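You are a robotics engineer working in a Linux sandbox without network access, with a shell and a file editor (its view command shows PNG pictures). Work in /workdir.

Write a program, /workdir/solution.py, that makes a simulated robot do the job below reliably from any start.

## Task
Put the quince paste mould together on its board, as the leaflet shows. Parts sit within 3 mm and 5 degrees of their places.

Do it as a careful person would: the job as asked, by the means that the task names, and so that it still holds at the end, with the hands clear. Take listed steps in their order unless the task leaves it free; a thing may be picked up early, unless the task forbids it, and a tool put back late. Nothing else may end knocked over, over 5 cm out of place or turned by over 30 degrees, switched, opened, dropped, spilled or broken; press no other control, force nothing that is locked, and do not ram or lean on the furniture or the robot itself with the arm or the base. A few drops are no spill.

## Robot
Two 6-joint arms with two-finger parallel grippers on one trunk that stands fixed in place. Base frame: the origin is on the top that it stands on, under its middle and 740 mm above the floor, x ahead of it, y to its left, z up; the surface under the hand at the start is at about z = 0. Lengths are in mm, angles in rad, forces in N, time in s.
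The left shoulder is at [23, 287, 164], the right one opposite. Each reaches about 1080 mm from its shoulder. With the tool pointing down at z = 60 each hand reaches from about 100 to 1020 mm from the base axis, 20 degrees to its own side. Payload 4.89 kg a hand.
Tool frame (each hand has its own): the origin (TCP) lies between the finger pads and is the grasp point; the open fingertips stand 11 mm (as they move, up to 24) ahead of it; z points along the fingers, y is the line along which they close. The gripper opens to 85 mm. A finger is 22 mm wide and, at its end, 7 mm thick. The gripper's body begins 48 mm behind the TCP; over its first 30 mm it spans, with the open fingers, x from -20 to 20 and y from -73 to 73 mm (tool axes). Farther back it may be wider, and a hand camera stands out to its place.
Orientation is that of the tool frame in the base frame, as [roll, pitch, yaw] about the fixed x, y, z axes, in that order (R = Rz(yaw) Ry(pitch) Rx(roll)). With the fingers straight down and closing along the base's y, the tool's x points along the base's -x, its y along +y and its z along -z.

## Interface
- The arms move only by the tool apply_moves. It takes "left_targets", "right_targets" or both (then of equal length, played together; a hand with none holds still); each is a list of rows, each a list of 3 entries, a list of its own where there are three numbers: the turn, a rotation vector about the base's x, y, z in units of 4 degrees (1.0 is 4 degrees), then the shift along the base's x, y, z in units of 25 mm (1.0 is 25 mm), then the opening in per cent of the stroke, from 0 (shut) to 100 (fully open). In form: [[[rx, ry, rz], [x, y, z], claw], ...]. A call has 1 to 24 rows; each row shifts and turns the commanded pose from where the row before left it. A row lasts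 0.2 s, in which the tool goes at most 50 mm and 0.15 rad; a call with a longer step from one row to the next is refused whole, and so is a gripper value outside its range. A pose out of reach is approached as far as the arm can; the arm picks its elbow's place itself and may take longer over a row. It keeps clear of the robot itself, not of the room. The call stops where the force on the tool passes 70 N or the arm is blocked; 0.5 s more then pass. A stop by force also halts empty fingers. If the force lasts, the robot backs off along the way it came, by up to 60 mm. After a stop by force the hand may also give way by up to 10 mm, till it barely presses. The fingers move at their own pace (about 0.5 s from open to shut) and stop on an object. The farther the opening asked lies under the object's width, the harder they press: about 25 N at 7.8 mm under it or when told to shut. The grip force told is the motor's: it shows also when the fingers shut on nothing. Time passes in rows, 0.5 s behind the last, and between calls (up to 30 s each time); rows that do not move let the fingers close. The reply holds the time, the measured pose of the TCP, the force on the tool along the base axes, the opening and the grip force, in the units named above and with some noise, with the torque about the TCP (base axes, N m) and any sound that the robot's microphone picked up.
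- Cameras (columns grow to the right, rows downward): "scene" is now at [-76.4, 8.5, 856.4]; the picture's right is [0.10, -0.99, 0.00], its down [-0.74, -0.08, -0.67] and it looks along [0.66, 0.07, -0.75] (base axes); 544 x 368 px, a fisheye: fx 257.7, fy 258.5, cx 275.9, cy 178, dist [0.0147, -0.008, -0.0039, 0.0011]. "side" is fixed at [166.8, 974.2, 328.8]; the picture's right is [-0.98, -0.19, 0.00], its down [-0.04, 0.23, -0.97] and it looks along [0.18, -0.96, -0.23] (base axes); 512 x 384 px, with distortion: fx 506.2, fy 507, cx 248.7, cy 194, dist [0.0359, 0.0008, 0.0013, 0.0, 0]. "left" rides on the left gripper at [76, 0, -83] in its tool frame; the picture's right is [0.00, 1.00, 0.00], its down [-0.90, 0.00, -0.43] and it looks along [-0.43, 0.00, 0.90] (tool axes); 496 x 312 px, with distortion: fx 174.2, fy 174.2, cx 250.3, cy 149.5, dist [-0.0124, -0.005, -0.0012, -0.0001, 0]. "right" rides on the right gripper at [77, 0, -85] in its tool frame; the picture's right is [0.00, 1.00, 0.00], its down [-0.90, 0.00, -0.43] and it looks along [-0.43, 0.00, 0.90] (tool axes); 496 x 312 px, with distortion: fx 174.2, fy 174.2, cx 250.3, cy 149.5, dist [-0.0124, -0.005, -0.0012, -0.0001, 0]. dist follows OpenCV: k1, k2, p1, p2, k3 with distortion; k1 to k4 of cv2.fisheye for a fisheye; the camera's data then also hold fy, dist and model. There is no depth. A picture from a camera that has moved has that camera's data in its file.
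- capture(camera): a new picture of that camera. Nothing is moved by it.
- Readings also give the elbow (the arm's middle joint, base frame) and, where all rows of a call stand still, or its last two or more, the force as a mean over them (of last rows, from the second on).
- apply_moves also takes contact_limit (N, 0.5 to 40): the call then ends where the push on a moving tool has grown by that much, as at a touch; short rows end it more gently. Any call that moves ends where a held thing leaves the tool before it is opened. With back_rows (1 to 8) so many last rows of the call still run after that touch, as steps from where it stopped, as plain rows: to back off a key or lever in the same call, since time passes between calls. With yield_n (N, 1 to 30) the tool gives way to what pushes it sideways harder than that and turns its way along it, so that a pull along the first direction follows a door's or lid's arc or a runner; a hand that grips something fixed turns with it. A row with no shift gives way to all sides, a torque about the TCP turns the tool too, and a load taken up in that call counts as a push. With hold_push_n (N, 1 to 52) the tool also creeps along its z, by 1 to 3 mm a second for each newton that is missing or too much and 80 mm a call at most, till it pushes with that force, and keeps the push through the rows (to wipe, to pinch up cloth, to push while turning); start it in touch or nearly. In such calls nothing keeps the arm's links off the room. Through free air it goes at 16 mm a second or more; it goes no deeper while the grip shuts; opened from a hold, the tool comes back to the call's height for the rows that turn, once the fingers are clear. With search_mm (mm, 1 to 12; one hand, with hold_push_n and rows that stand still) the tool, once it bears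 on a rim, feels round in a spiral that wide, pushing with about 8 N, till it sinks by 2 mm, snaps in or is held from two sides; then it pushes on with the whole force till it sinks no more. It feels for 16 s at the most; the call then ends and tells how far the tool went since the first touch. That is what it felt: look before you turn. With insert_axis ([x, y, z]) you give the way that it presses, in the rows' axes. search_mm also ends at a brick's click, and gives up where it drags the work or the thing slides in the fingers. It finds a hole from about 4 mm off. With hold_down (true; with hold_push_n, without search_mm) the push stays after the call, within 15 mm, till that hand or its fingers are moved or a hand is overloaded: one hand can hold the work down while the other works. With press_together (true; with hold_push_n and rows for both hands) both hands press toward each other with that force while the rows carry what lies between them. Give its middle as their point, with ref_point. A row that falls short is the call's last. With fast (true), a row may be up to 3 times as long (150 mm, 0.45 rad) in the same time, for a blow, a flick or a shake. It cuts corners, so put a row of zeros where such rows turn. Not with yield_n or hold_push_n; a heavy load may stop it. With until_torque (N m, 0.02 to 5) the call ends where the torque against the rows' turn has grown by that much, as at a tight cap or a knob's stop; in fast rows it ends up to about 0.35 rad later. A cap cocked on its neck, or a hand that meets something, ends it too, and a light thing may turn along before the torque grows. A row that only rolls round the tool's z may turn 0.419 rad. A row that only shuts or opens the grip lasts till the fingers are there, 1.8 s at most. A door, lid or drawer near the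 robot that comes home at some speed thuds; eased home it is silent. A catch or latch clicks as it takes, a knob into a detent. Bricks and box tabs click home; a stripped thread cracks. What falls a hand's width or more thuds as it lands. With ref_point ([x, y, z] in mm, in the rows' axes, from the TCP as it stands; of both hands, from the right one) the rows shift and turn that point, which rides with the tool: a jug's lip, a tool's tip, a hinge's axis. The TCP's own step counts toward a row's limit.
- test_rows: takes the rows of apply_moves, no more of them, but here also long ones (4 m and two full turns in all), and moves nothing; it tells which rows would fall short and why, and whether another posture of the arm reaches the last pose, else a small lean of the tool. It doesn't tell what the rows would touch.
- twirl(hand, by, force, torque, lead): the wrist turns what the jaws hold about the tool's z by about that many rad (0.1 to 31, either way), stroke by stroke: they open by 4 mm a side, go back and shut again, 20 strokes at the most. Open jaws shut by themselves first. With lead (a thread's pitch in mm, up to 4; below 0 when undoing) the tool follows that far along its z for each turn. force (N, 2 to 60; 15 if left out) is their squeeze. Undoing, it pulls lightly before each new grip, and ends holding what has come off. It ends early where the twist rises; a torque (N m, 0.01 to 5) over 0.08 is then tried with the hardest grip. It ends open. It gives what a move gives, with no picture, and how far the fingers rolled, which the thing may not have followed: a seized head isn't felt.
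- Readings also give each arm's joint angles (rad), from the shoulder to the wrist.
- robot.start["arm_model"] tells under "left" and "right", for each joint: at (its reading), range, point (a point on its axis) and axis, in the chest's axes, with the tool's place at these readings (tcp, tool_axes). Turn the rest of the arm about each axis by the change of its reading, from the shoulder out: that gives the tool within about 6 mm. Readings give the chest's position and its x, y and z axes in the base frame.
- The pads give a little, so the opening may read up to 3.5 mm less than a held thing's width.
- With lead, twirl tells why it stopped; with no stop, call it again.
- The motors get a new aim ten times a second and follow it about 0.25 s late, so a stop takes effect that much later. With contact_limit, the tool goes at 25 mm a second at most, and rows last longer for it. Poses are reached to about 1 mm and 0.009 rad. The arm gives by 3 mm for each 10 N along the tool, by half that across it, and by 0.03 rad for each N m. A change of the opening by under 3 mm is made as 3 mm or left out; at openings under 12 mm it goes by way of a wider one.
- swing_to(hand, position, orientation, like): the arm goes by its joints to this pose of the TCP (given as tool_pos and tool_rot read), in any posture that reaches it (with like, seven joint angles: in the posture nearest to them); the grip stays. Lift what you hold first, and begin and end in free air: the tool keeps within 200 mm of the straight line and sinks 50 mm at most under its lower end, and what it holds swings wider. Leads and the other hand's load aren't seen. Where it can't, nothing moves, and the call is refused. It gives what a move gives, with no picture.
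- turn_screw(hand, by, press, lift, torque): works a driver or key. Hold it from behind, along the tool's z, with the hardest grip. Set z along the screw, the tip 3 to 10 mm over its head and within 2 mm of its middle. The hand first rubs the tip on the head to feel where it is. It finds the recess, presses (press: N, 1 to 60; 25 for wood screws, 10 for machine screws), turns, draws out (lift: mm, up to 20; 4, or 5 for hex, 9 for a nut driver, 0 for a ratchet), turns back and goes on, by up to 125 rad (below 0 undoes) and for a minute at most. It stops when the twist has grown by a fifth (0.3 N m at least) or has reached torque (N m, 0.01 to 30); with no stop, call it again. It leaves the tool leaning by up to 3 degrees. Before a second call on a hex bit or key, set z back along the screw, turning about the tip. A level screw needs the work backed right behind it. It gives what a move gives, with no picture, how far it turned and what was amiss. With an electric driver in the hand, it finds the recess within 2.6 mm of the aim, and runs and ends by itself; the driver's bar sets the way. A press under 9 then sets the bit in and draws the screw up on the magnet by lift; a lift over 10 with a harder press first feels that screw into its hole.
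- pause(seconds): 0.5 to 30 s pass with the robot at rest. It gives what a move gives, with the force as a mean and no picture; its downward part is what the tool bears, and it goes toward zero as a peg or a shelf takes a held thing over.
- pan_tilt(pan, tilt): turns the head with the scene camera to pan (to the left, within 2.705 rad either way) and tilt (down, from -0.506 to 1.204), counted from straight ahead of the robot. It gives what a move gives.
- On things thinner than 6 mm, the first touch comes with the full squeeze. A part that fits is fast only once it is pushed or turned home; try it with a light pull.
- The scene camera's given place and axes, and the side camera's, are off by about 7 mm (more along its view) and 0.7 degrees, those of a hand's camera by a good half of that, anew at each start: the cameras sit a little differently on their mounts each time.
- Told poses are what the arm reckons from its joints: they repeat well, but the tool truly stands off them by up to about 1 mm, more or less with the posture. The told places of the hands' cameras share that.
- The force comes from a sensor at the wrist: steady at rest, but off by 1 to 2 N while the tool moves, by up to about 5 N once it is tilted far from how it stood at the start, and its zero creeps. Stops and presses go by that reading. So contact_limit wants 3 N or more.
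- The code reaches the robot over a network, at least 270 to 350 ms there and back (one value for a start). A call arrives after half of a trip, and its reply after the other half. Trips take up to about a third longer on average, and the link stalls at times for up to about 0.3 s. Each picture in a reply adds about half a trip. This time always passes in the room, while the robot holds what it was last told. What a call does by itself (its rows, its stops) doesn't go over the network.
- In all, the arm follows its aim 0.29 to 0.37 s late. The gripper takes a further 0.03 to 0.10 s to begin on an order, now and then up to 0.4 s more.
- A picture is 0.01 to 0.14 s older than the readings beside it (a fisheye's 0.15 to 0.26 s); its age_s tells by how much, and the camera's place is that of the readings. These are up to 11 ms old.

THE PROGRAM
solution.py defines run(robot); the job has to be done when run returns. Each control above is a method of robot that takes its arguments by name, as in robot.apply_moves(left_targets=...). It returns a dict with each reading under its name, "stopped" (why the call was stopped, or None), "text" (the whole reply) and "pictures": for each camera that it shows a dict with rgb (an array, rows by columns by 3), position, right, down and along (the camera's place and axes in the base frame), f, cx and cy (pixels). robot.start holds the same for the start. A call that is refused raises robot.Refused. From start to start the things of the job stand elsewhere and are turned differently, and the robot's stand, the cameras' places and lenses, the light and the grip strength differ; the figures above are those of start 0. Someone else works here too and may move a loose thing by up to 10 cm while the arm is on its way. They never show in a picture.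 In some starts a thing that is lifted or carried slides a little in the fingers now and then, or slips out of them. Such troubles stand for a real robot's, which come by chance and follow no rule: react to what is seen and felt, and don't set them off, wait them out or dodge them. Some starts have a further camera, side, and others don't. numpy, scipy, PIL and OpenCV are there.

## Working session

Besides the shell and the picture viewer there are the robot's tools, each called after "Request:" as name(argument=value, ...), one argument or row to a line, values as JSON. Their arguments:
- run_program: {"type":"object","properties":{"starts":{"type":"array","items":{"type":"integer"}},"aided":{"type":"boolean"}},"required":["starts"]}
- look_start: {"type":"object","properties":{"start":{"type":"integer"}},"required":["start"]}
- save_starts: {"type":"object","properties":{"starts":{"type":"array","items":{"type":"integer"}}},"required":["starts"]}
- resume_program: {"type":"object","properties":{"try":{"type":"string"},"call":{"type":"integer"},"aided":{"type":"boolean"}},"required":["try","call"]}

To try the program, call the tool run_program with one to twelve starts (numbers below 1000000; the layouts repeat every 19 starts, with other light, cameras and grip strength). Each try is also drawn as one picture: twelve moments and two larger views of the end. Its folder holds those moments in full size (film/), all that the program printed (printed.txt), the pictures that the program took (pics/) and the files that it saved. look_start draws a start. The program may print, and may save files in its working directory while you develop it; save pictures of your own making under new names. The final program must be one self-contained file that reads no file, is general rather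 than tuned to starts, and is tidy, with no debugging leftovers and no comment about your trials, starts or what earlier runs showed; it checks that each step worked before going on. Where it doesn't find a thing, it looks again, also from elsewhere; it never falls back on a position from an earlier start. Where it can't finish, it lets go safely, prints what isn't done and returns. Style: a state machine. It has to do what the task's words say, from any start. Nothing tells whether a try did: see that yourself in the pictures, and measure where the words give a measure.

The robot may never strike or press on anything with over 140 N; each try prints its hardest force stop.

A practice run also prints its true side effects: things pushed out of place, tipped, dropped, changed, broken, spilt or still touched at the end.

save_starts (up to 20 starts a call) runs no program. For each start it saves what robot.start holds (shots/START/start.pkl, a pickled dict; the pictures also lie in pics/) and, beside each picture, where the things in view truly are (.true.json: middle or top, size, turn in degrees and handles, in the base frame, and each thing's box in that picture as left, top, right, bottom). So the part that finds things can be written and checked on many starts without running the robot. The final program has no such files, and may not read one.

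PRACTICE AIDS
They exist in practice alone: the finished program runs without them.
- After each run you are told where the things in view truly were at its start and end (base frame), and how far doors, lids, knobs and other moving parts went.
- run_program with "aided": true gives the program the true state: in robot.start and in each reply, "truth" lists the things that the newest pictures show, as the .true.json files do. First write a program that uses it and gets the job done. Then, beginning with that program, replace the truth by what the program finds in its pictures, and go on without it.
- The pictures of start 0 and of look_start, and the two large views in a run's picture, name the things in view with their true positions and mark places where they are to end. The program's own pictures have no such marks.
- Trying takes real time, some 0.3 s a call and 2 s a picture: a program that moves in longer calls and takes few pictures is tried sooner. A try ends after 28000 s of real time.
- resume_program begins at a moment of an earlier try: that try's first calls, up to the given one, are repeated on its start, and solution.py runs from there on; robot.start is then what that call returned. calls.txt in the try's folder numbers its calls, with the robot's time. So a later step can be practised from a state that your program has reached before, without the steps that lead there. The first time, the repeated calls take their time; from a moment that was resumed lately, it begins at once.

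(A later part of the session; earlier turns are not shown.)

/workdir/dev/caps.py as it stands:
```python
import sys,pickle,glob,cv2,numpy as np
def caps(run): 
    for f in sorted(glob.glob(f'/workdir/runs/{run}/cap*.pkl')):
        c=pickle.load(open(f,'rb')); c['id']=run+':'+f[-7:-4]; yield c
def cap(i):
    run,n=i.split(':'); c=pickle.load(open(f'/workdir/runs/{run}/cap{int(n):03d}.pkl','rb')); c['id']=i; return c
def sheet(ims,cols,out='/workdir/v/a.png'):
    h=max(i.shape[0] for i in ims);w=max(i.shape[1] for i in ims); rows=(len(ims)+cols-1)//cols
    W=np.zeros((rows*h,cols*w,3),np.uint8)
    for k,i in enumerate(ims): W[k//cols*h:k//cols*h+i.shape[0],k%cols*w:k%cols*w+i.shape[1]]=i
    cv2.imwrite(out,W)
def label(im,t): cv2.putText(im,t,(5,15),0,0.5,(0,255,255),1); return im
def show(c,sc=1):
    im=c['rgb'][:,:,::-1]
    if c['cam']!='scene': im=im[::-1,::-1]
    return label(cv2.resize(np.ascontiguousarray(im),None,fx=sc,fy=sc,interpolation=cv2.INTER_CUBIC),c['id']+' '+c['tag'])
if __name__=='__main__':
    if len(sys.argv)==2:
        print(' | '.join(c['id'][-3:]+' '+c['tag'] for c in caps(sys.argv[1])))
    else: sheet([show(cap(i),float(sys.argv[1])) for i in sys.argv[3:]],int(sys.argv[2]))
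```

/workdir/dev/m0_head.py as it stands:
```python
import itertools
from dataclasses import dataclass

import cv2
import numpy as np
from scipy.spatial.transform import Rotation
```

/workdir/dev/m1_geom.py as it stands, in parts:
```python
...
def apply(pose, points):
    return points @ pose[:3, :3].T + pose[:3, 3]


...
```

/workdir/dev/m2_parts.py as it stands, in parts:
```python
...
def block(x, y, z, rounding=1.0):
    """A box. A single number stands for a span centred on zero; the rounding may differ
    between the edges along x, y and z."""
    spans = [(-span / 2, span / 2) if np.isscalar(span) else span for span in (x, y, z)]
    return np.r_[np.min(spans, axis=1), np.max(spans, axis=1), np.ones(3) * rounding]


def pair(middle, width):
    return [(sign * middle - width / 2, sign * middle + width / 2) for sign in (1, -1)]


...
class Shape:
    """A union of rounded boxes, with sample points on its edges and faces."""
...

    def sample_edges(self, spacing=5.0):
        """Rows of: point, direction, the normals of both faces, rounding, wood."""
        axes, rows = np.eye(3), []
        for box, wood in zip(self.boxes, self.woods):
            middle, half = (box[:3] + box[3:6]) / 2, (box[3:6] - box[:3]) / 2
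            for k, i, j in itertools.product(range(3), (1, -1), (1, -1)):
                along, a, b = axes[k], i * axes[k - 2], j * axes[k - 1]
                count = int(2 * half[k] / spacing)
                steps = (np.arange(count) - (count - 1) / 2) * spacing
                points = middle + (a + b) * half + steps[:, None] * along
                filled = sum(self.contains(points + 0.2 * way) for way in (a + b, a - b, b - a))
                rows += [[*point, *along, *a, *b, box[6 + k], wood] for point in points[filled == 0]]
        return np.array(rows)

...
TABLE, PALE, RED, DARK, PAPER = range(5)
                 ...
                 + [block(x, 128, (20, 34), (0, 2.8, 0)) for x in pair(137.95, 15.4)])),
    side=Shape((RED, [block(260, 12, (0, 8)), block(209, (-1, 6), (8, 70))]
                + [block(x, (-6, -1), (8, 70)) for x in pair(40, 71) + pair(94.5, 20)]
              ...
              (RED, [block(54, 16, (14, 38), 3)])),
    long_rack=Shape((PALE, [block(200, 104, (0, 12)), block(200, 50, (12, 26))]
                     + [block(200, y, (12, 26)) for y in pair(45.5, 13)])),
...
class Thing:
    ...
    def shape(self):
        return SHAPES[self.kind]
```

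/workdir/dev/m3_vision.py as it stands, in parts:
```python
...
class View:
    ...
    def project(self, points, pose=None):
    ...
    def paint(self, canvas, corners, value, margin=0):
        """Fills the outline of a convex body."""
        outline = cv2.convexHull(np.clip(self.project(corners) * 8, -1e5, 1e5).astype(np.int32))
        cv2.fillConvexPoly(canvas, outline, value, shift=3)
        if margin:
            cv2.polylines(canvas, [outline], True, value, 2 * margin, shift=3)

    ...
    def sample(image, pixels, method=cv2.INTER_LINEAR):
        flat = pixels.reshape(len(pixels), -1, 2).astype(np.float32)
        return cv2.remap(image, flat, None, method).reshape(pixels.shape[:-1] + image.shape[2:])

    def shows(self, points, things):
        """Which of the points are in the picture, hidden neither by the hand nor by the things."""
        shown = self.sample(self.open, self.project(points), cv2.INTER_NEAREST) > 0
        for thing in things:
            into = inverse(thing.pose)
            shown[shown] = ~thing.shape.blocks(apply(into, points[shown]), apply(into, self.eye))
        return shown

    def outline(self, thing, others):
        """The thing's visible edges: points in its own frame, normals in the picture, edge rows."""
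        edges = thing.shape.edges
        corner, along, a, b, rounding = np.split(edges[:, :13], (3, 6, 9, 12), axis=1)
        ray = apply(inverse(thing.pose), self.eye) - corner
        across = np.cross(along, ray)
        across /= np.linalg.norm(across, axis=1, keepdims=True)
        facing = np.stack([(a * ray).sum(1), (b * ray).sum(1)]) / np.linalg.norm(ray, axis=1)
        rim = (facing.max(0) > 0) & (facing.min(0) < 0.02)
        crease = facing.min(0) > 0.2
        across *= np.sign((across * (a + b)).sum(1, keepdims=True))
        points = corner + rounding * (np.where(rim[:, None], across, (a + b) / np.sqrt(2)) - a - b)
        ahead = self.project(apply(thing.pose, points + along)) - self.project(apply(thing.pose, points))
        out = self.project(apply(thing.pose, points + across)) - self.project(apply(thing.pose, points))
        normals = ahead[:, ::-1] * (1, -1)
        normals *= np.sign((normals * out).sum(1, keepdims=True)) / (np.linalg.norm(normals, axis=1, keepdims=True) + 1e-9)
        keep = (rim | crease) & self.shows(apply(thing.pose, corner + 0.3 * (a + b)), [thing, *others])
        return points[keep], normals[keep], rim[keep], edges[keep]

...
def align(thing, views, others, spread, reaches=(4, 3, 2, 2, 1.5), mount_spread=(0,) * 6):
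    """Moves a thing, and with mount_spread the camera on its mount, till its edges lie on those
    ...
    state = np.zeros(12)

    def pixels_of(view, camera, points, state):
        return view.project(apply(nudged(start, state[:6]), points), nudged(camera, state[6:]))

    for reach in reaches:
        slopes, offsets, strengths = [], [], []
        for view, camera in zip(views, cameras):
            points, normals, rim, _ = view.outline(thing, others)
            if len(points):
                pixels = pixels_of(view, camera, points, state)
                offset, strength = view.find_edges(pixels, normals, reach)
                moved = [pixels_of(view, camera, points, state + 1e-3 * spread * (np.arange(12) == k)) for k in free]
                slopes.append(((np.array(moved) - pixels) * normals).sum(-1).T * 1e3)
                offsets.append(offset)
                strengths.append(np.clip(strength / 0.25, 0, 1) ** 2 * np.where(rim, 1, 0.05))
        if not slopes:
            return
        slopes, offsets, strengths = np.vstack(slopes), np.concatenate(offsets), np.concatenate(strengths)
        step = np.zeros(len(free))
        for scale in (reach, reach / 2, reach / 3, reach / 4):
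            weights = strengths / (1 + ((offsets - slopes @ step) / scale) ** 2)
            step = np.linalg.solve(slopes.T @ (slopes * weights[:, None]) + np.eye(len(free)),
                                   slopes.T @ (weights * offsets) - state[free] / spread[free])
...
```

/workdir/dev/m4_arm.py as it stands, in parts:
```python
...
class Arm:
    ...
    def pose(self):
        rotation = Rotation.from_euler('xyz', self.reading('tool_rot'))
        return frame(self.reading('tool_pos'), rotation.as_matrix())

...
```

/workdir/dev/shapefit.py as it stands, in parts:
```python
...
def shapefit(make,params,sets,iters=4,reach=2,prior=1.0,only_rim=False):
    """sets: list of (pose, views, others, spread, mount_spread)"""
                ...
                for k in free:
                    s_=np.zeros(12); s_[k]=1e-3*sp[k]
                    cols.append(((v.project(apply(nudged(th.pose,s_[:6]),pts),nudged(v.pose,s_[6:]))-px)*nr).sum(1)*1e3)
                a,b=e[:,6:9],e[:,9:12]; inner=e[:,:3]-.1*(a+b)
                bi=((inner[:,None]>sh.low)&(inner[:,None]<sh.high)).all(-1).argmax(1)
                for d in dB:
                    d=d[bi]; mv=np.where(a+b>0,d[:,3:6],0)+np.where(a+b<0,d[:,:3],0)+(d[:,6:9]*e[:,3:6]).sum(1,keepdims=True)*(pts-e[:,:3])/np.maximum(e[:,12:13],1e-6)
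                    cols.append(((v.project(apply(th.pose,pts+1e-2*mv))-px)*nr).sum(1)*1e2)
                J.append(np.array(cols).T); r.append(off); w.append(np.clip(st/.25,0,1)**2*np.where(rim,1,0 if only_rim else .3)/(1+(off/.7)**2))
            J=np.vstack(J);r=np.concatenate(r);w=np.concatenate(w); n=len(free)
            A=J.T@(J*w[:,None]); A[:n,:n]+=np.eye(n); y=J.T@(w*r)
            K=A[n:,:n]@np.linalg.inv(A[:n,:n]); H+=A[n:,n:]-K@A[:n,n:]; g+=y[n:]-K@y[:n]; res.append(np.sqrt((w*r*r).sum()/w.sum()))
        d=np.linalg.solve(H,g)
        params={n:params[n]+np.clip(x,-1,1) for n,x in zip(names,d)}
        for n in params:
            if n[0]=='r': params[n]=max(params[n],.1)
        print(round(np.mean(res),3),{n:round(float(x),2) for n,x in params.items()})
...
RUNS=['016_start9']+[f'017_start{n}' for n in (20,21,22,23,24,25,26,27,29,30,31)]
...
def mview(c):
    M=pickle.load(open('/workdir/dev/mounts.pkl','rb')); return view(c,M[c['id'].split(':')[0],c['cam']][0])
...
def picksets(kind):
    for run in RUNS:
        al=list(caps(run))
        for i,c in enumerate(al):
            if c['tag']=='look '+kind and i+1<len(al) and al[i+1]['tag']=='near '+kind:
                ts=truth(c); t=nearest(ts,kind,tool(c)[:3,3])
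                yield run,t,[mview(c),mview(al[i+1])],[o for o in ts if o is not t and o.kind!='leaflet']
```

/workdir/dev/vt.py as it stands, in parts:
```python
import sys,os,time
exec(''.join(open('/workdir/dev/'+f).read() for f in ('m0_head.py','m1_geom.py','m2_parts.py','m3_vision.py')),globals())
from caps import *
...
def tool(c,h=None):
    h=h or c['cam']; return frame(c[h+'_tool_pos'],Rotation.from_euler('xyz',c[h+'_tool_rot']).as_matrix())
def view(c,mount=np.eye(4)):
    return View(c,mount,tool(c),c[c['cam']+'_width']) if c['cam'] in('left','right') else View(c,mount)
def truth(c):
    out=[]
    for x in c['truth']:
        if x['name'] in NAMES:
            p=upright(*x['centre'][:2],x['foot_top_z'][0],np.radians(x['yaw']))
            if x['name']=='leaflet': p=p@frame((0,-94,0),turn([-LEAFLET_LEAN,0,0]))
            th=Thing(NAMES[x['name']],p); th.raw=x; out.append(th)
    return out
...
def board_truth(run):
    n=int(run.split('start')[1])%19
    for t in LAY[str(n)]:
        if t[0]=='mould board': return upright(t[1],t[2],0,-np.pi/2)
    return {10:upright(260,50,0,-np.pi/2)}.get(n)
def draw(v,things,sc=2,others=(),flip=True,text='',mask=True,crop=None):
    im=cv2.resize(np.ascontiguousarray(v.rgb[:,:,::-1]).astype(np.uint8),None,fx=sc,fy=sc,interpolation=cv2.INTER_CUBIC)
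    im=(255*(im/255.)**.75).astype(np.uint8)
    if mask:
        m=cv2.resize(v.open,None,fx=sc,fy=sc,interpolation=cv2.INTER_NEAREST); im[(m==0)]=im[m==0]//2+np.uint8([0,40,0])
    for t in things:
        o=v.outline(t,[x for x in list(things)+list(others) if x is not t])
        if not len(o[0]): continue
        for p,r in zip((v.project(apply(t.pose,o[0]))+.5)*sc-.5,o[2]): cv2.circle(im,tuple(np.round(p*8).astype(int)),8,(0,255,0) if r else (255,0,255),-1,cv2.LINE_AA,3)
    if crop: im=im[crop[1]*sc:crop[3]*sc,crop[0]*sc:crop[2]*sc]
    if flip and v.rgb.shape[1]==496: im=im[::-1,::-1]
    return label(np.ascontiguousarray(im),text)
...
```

View /workdir/v/a.png

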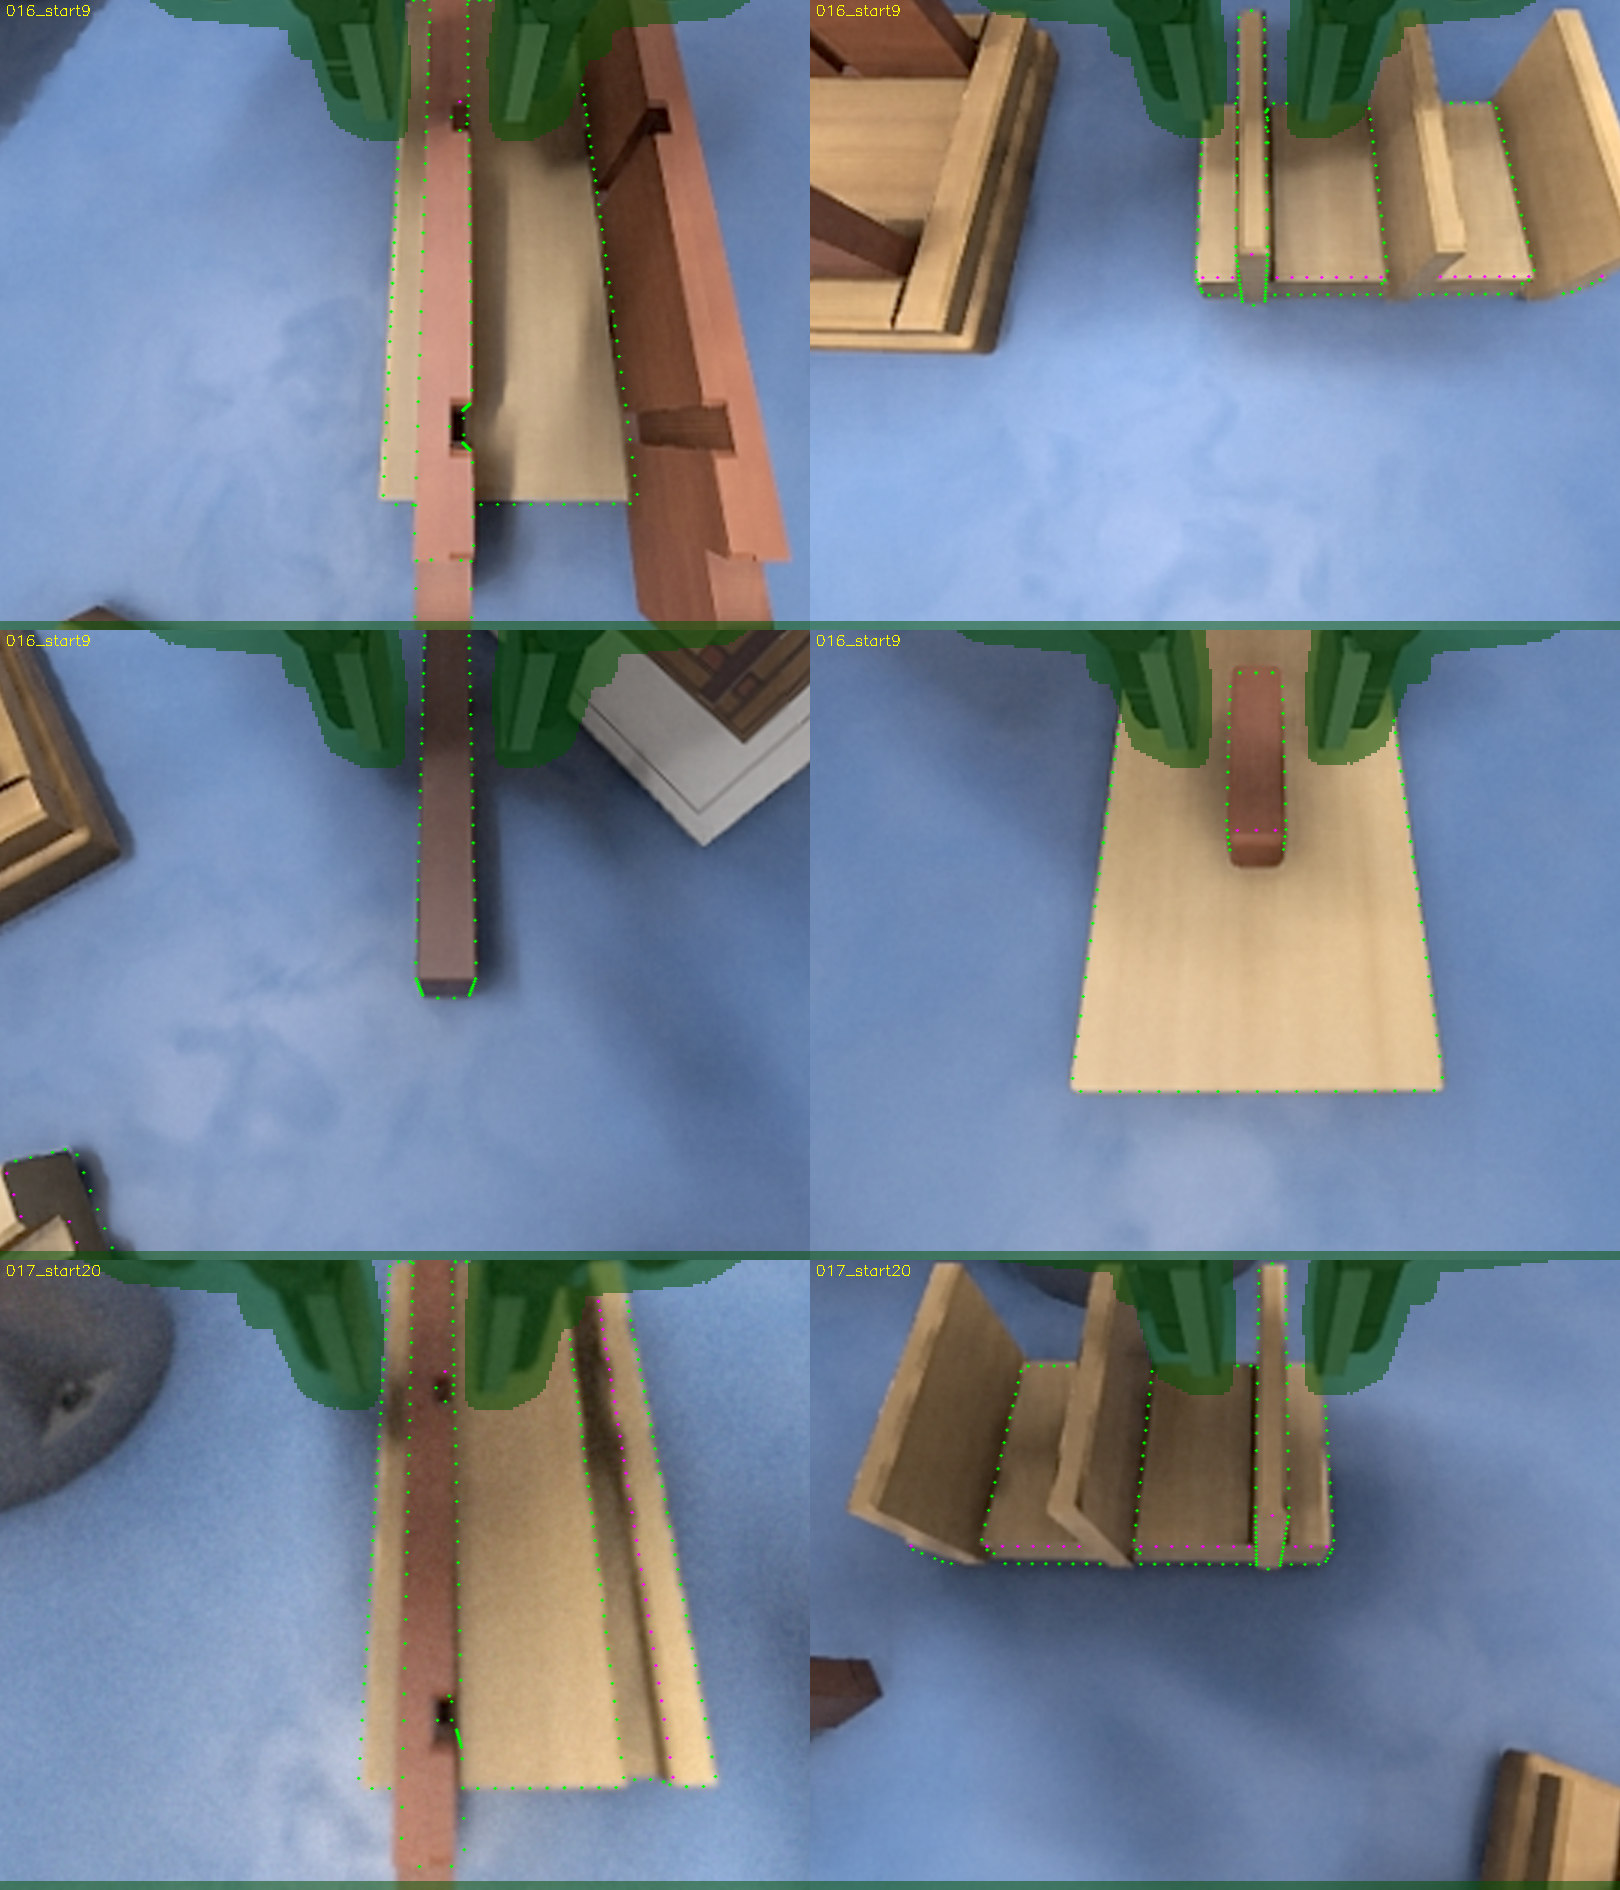

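```bash
cd /workdir/dev; python3 - <<'E'
s=open('m2_parts.py').read()
s=s.replace("""    def sample_edges(self, spacing=5.0):
        \"\"\"Rows of: point, direction, the normals of both faces, rounding, wood.\"\"\"""","""    def sample_edges(self):
        \"\"\"Rows of: point, direction, the normals of both faces, rounding, length.\"\"\"""")
s=s.replace("""        for box, wood in zip(self.boxes, self.woods):
            middle, half =""","""        for box in self.boxes:
            middle, half =""")
s=s.replace("""                count = int(2 * half[k] / spacing)
""","""                spacing = np.clip(half[k] / 4, 1.5, 6)
                count = int((2 * half[k] - 1.5) / spacing)
""").replace("box[6 + k], wood]","box[6 + k], spacing]")
open('m2_parts.py','w').write(s)
s=open('m3_vision.py').read()
s=s.replace("""        normals *= np.sign((normals * out).sum(1, keepdims=True)) / (np.linalg.norm(normals, axis=1, keepdims=True) + 1e-9)
""","""        stretch = np.linalg.norm(ahead, axis=1) + 1e-9
        normals *= (np.sign((normals * out).sum(1)) / stretch)[:, None]
        weights = np.minimum(stretch * edges[:, 13] / 3, 1) * np.where(rim, 1, 0.1)
""").replace("return points[keep], normals[keep], rim[keep], edges[keep]","return points[keep], normals[keep], weights[keep], edges[keep]")
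s=s.replace("points, normals, rim, _ = view.outline","points, normals, weights, _ = view.outline").replace("np.where(rim, 1, 0.05))","weights)")
open('m3_vision.py','w').write(s)
s=open('shapefit.py').read()
s=s.replace("np.where(rim,1,0 if only_rim else .3)","rim")
open('shapefit.py','w').write(s)
s=open('vt.py').read()
s=s.replace("(0,255,0) if r else","(0,255,0) if r>.11 else")
open('vt.py','w').write(s)
E
cat > t5.py <<'E'
from shapefit import *
Z=(0,)*6; SP=(2,2,0.3,0.003,0,.02)
def sets(kind,extra=()):
    out=[]
    for run,t,vs,oth in picksets(kind):
        align(t,vs,oth,SP); out.append([t.pose,vs,oth,SP,Z])
    for run in RUNS[:8]:
        for c in caps(run):
            if c['tag'] in extra and c['cam']=='left':
                ts=truth(c)
                for t in ts:
                    if t.kind==kind and np.linalg.norm(t.pose[:2,3]-tool(c)[:2,3])<150:
                        oth=[o for o in ts if o is not t and o.kind not in('leaflet','board')]+[Thing('board',board_truth(run))]
                        vs=[mview(c)]; align(t,vs,oth,SP); out.append([t.pose,vs,oth,SP,Z])
    print(kind,len(out)); return out
def side(L,W,H,d,g,n,nz,rt,rg,rn,rv):
    return Shape((RED,[block(L,W,(0,8),0),block(224-n,(d-W/2,W/2),(8,H),(rt,rn,0))]+[block(x,(-W/2,d-W/2),(8,H),(rt,rg,rv)) for x in pair(40,80-g)+[(80+g/2,112-n/2),(-80-g/2,n/2-112)]]+[block(x,W,(8,nz),(rt,0,0)) for x in pair(112,n)]+[block((s*(112+n/2),s*L/2),W,(8,H),(rt,rn,0)) for s in(1,-1)]))
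shapefit(side,dict(L=260,W=12,H=70,d=5,g=9,n=15,nz=58,rt=.5,rg=2,rn=2,rv=.5),sets('side',('done wall',)),iters=4)
shapefit(lambda L,W,H,rx,ry,rz:Shape((PALE,[block(L,W,(0,H),(rx,ry,rz))])),dict(L=80,W=8,H=61,rx=1,ry=1,rz=1),sets('wall',('done wall','done bar')),iters=4)
shapefit(lambda L,W,H,rx,ry,rz:Shape((DARK,[block(L,W,(12,H),(rx,ry,rz)),block(69,W,(0,12),(rx,ry,rz))]+[block((s*48,s*L/2),W,(0,12),(rx,ry,rz)) for s in(1,-1)])),dict(L=128,W=14,H=42,rx=.5,ry=.5,rz=.5),sets('bar',('done bar',)),iters=4)
shapefit(lambda L,W,z,r,hl,hw,hz,rh:Shape((PALE,[block(L,W,(6,z),r)]),(RED,[block(hl,hw,(z,hz),rh)])),dict(L=176,W=95,z=14,r=.5,hl=54,hw=16,hz=38,rh=3),sets('lid',('done lid',)),iters=4)
E
time python3 t5.py
```

```text
side 60
0.306 {'L': 259.23, 'W': 11.98, 'H': 69.82, 'd': 4.85, 'g': 8.69, 'n': 14.7, 'nz': 58.07, 'rt': 0.1, 'rg': 2.39, 'rn': 1.35, 'rv': 0.61}
0.295 {'L': 258.99, 'W': 11.96, 'H': 69.73, 'd': 4.81, 'g': 8.48, 'n': 14.51, 'nz': 58.03, 'rt': 0.1, 'rg': 2.67, 'rn': 1.1, 'rv': 0.69}
0.294 {'L': 258.93, 'W': 11.96, 'H': 69.69, 'd': 4.8, 'g': 8.36, 'n': 14.4, 'nz': 58.02, 'rt': 0.1, 'rg': 2.83, 'rn': 1.04, 'rv': 0.73}
0.293 {'L': 258.89, 'W': 11.96, 'H': 69.67, 'd': 4.8, 'g': 8.29, 'n': 14.36, 'nz': 57.98, 'rt': 0.1, 'rg': 2.92, 'rn': 1.02, 'rv': 0.77}
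wall 72
0.364 {'L': 79.77, 'W': 7.65, 'H': 60.79, 'rx': 0.18, 'ry': 1.28, 'rz': 0.1}
0.333 {'L': 79.77, 'W': 7.46, 'H': 60.69, 'rx': 0.1, 'ry': 1.37, 'rz': 0.1}
0.329 {'L': 79.85, 'W': 7.33, 'H': 60.62, 'rx': 0.1, 'ry': 1.41, 'rz': 0.1}
0.323 {'L': 79.93, 'W': 7.26, 'H': 60.53, 'rx': 0.1, 'ry': 1.45, 'rz': 0.1}
bar 19
0.342 {'L': 127.38, 'W': 13.8, 'H': 41.91, 'rx': 0.37, 'ry': 0.93, 'rz': 0.79}
0.297 {'L': 127.04, 'W': 13.71, 'H': 42.21, 'rx': 0.37, 'ry': 1.09, 'rz': 0.92}
0.29 {'L': 126.83, 'W': 13.67, 'H': 42.45, 'rx': 0.42, 'ry': 1.2, 'rz': 0.98}
0.288 {'L': 126.7, 'W': 13.66, 'H': 42.62, 'rx': 0.5, 'ry': 1.28, 'rz': 1.01}
lid 7
0.289 {'L': 175.84, 'W': 94.61, 'z': 14.61, 'r': 0.54, 'hl': 55.0, 'hw': 15.94, 'hz': 38.74, 'rh': 2.11}
0.251 {'L': 175.6, 'W': 94.48, 'z': 14.93, 'r': 0.67, 'hl': 55.75, 'hw': 15.89, 'hz': 39.03, 'rh': 1.62}
0.235 {'L': 175.42, 'W': 94.39, 'z': 15.19, 'r': 0.79, 'hl': 56.17, 'hw': 15.82, 'hz': 38.98, 'rh': 1.47}
0.233 {'L': 175.29, 'W': 94.35, 'z': 15.4, 'r': 0.94, 'hl': 56.41, 'hw': 15.8, 'hz': 38.92, 'rh': 1.47}
real	0m17.846s
user	0m17.190s
sys	0m0.541s
```

```bash
cd /workdir/dev; python3 - <<'E'
s=open('m2_parts.py').read()
i=s.index("    side=Shape"); j=s.index("    long_rack=Shape")
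s=s[:i]+"""    side=Shape((RED, [block(260, 12, (0, 8), 0), block(209.4, (-1.1, 6), (8, 70), (0, 1.2, 0))]
                + [block(x, (-6, -1.1), (8, 70), (0, 2.7, 0.6)) for x in pair(40, 71.4) + pair(94.5, 20.4)]
                + [block(x, 12, (8, 58), 0) for x in pair(112, 14.6)]
                + [block(x, 12, (8, 70), (0, 1.2, 0)) for x in pair(124.65, 10.7)])),
    wall=Shape((PALE, [block(80, 7.6, (0, 61), (0, 1.3, 0))])),
    bar=Shape((DARK, [block(127.6, 13.8, (12, 42), 0.6), block(69, 13.8, (0, 12), 0.6)]
               + [block(x, 13.8, (0, 12), 0.6) for x in pair(55.9, 15.8)])),
    lid=Shape((PALE, [block(175.8, 94.8, (6, 14), 0.4)] + [block(x, 69, (0, 6)) for x in pair(40, 69)]),
              (RED, [block(56, 16, (14, 38), 1.5)])),
"""+s[j:]
open('m2_parts.py','w').write(s)
E
python3 - <<'E'
from caps import *
ims=[]
for i in (28,29,30,16,17,34):
    c=cap(f'004_start3:{i}'); im=show(c,3)[200:800,400:1100]; ims.append((255*(im/255.)**.6).astype(np.uint8))
sheet(ims,3)
E
```

```text
(no output)
```

View /workdir/v/a.png

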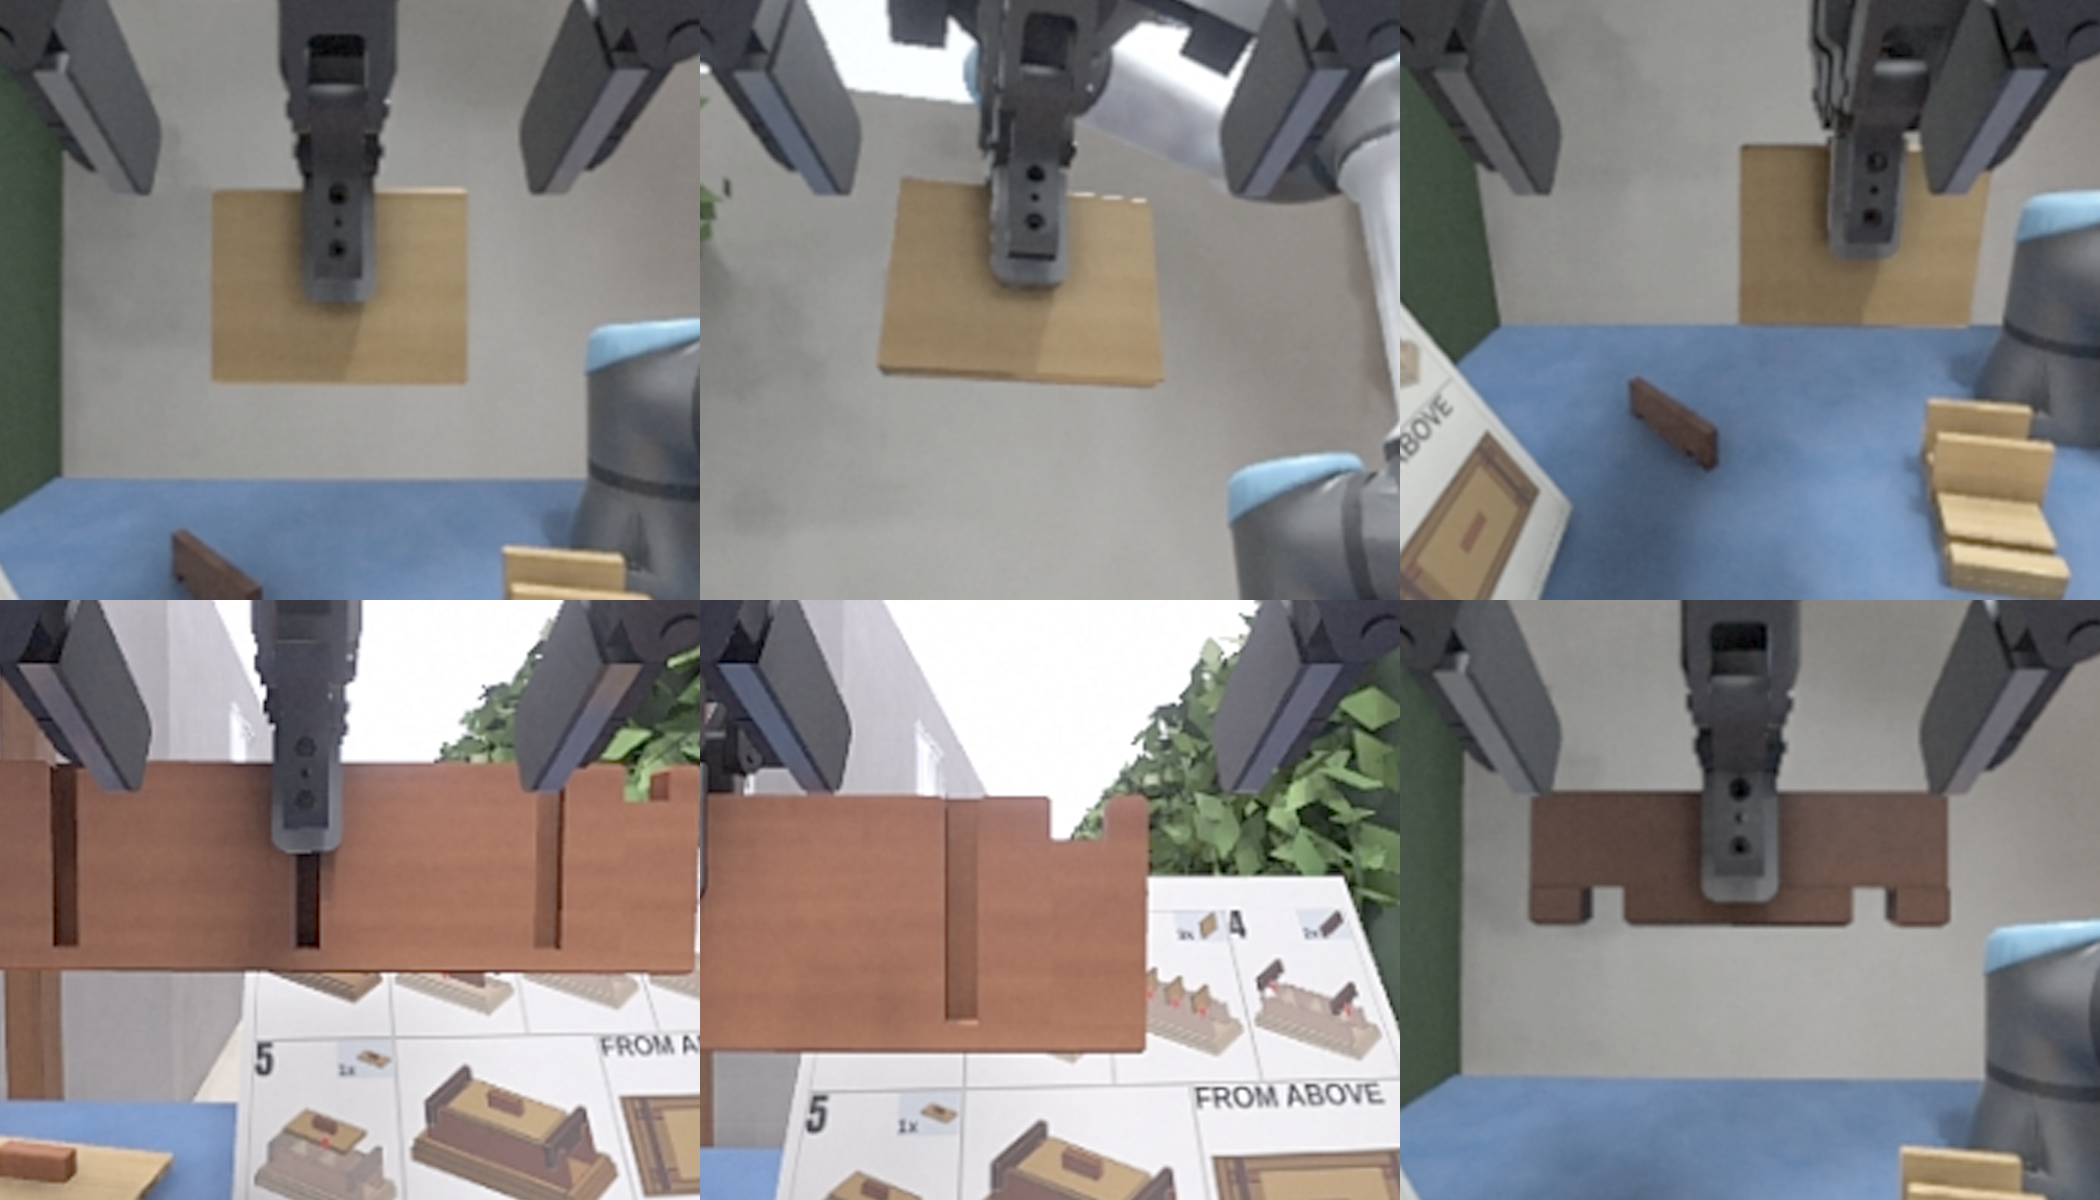

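```bash
cd /workdir/dev; cat > t6.py <<'E'
from shapefit import *
import matplotlib
E
python3 -c "import matplotlib; print(matplotlib.__version__)"; cat > t6.py <<'E'
from shapefit import *
rng=np.random.default_rng(0); D={k:[] for k in range(5)}
for run in RUNS:
    for c in caps(run):
        if c['tag'].split()[0] not in('look','near','cal','done','sight') : continue
        v=mview(c); ts=[t for t in truth(c) if t.raw['tilt']==0 and t.kind!='board']+[Thing('board',board_truth(run))]
        rgb=cv2.GaussianBlur(v.rgb,(0,0),.7)+6; L=np.log(rgb)
        blue=(L[...,2]-L[...,0]>.25)&(L[...,2]>L[...,1])&(v.open>0)&(rgb[...,2]>50)
        if blue.sum()<500: continue
        ref=np.median(L[blue],0); F=L-ref
        cover=np.zeros(v.open.shape,np.uint8)
        for t in ts:
            for lo,hi in zip(t.shape.low,t.shape.high): v.paint(cover,apply(t.pose,np.array(list(itertools.product(*zip(lo,hi))))),1,margin=3)
            f=t.shape.faces; P=apply(t.pose,f[:,:3]+.3*f[:,3:6]); ok=v.shows(P,ts)
            px=v.project(P[ok])
            if not len(px): continue
            g=v.sample(np.hypot(*np.gradient(L[...,0]-L[...,2])).astype(np.float32),px)
            col=v.sample(F.astype(np.float32),px); raw=v.sample(L.astype(np.float32),px)
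            for w,a,b,gg in zip(f[ok,7],col,raw,g):
                if gg<.05 and rng.random()<.1: D[int(w)].append(np.r_[a,b])
        P=np.c_[rng.uniform(50,650,60),rng.uniform(-330,330,60),np.zeros(60)]; px=v.project(P)
        ok=(v.sample(v.open,px,0)>0)&(v.sample(cover,px,0)==0)
        if ok.any(): D[0]+=list(np.c_[v.sample(F.astype(np.float32),px[ok]),v.sample(L.astype(np.float32),px[ok])])
cols=[(255,120,0),(0,220,220),(0,0,255),(0,200,0),(200,200,200)]
ims=[np.zeros((600,600,3),np.uint8) for _ in range(6)]
for k in D:
    A=np.array(D[k]); print(k,len(A)); A=A[rng.permutation(len(A))[:4000]]
    for j,o in enumerate((0,3)):
        u=A[:,o]-A[:,o+1]; w=A[:,o+2]-A[:,o+1]; br=A[:,o+1]-(4.6 if o else 0)
        for im,(x,y) in zip(ims[3*j:],((u,w),(u,br/2),(w,br/2))):
            for a,b in zip(x,y): cv2.circle(im,(int(300+a*250),int(300-b*250)),0,cols[k],-1)
for im in ims:
    im[::50,::5]=90; im[::5,::50]=90; im[300,::2]=160; im[::2,300]=160
sheet(ims,3); pickle.dump(D,open('cols.pkl','wb'))
E
time python3 t6.py
```

```text
0 5680
1 9068
2 4223
3 1967
4 754Traceback (most recent call last):
  File "<string>", line 1, in <module>
    import matplotlib; print(matplotlib.__version__)
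    ^^^^^^^^^^^^^^^^^
ModuleNotFoundError: No module named 'matplotlib'

real	0m16.854s
user	0m15.761s
sys	0m0.667s
```

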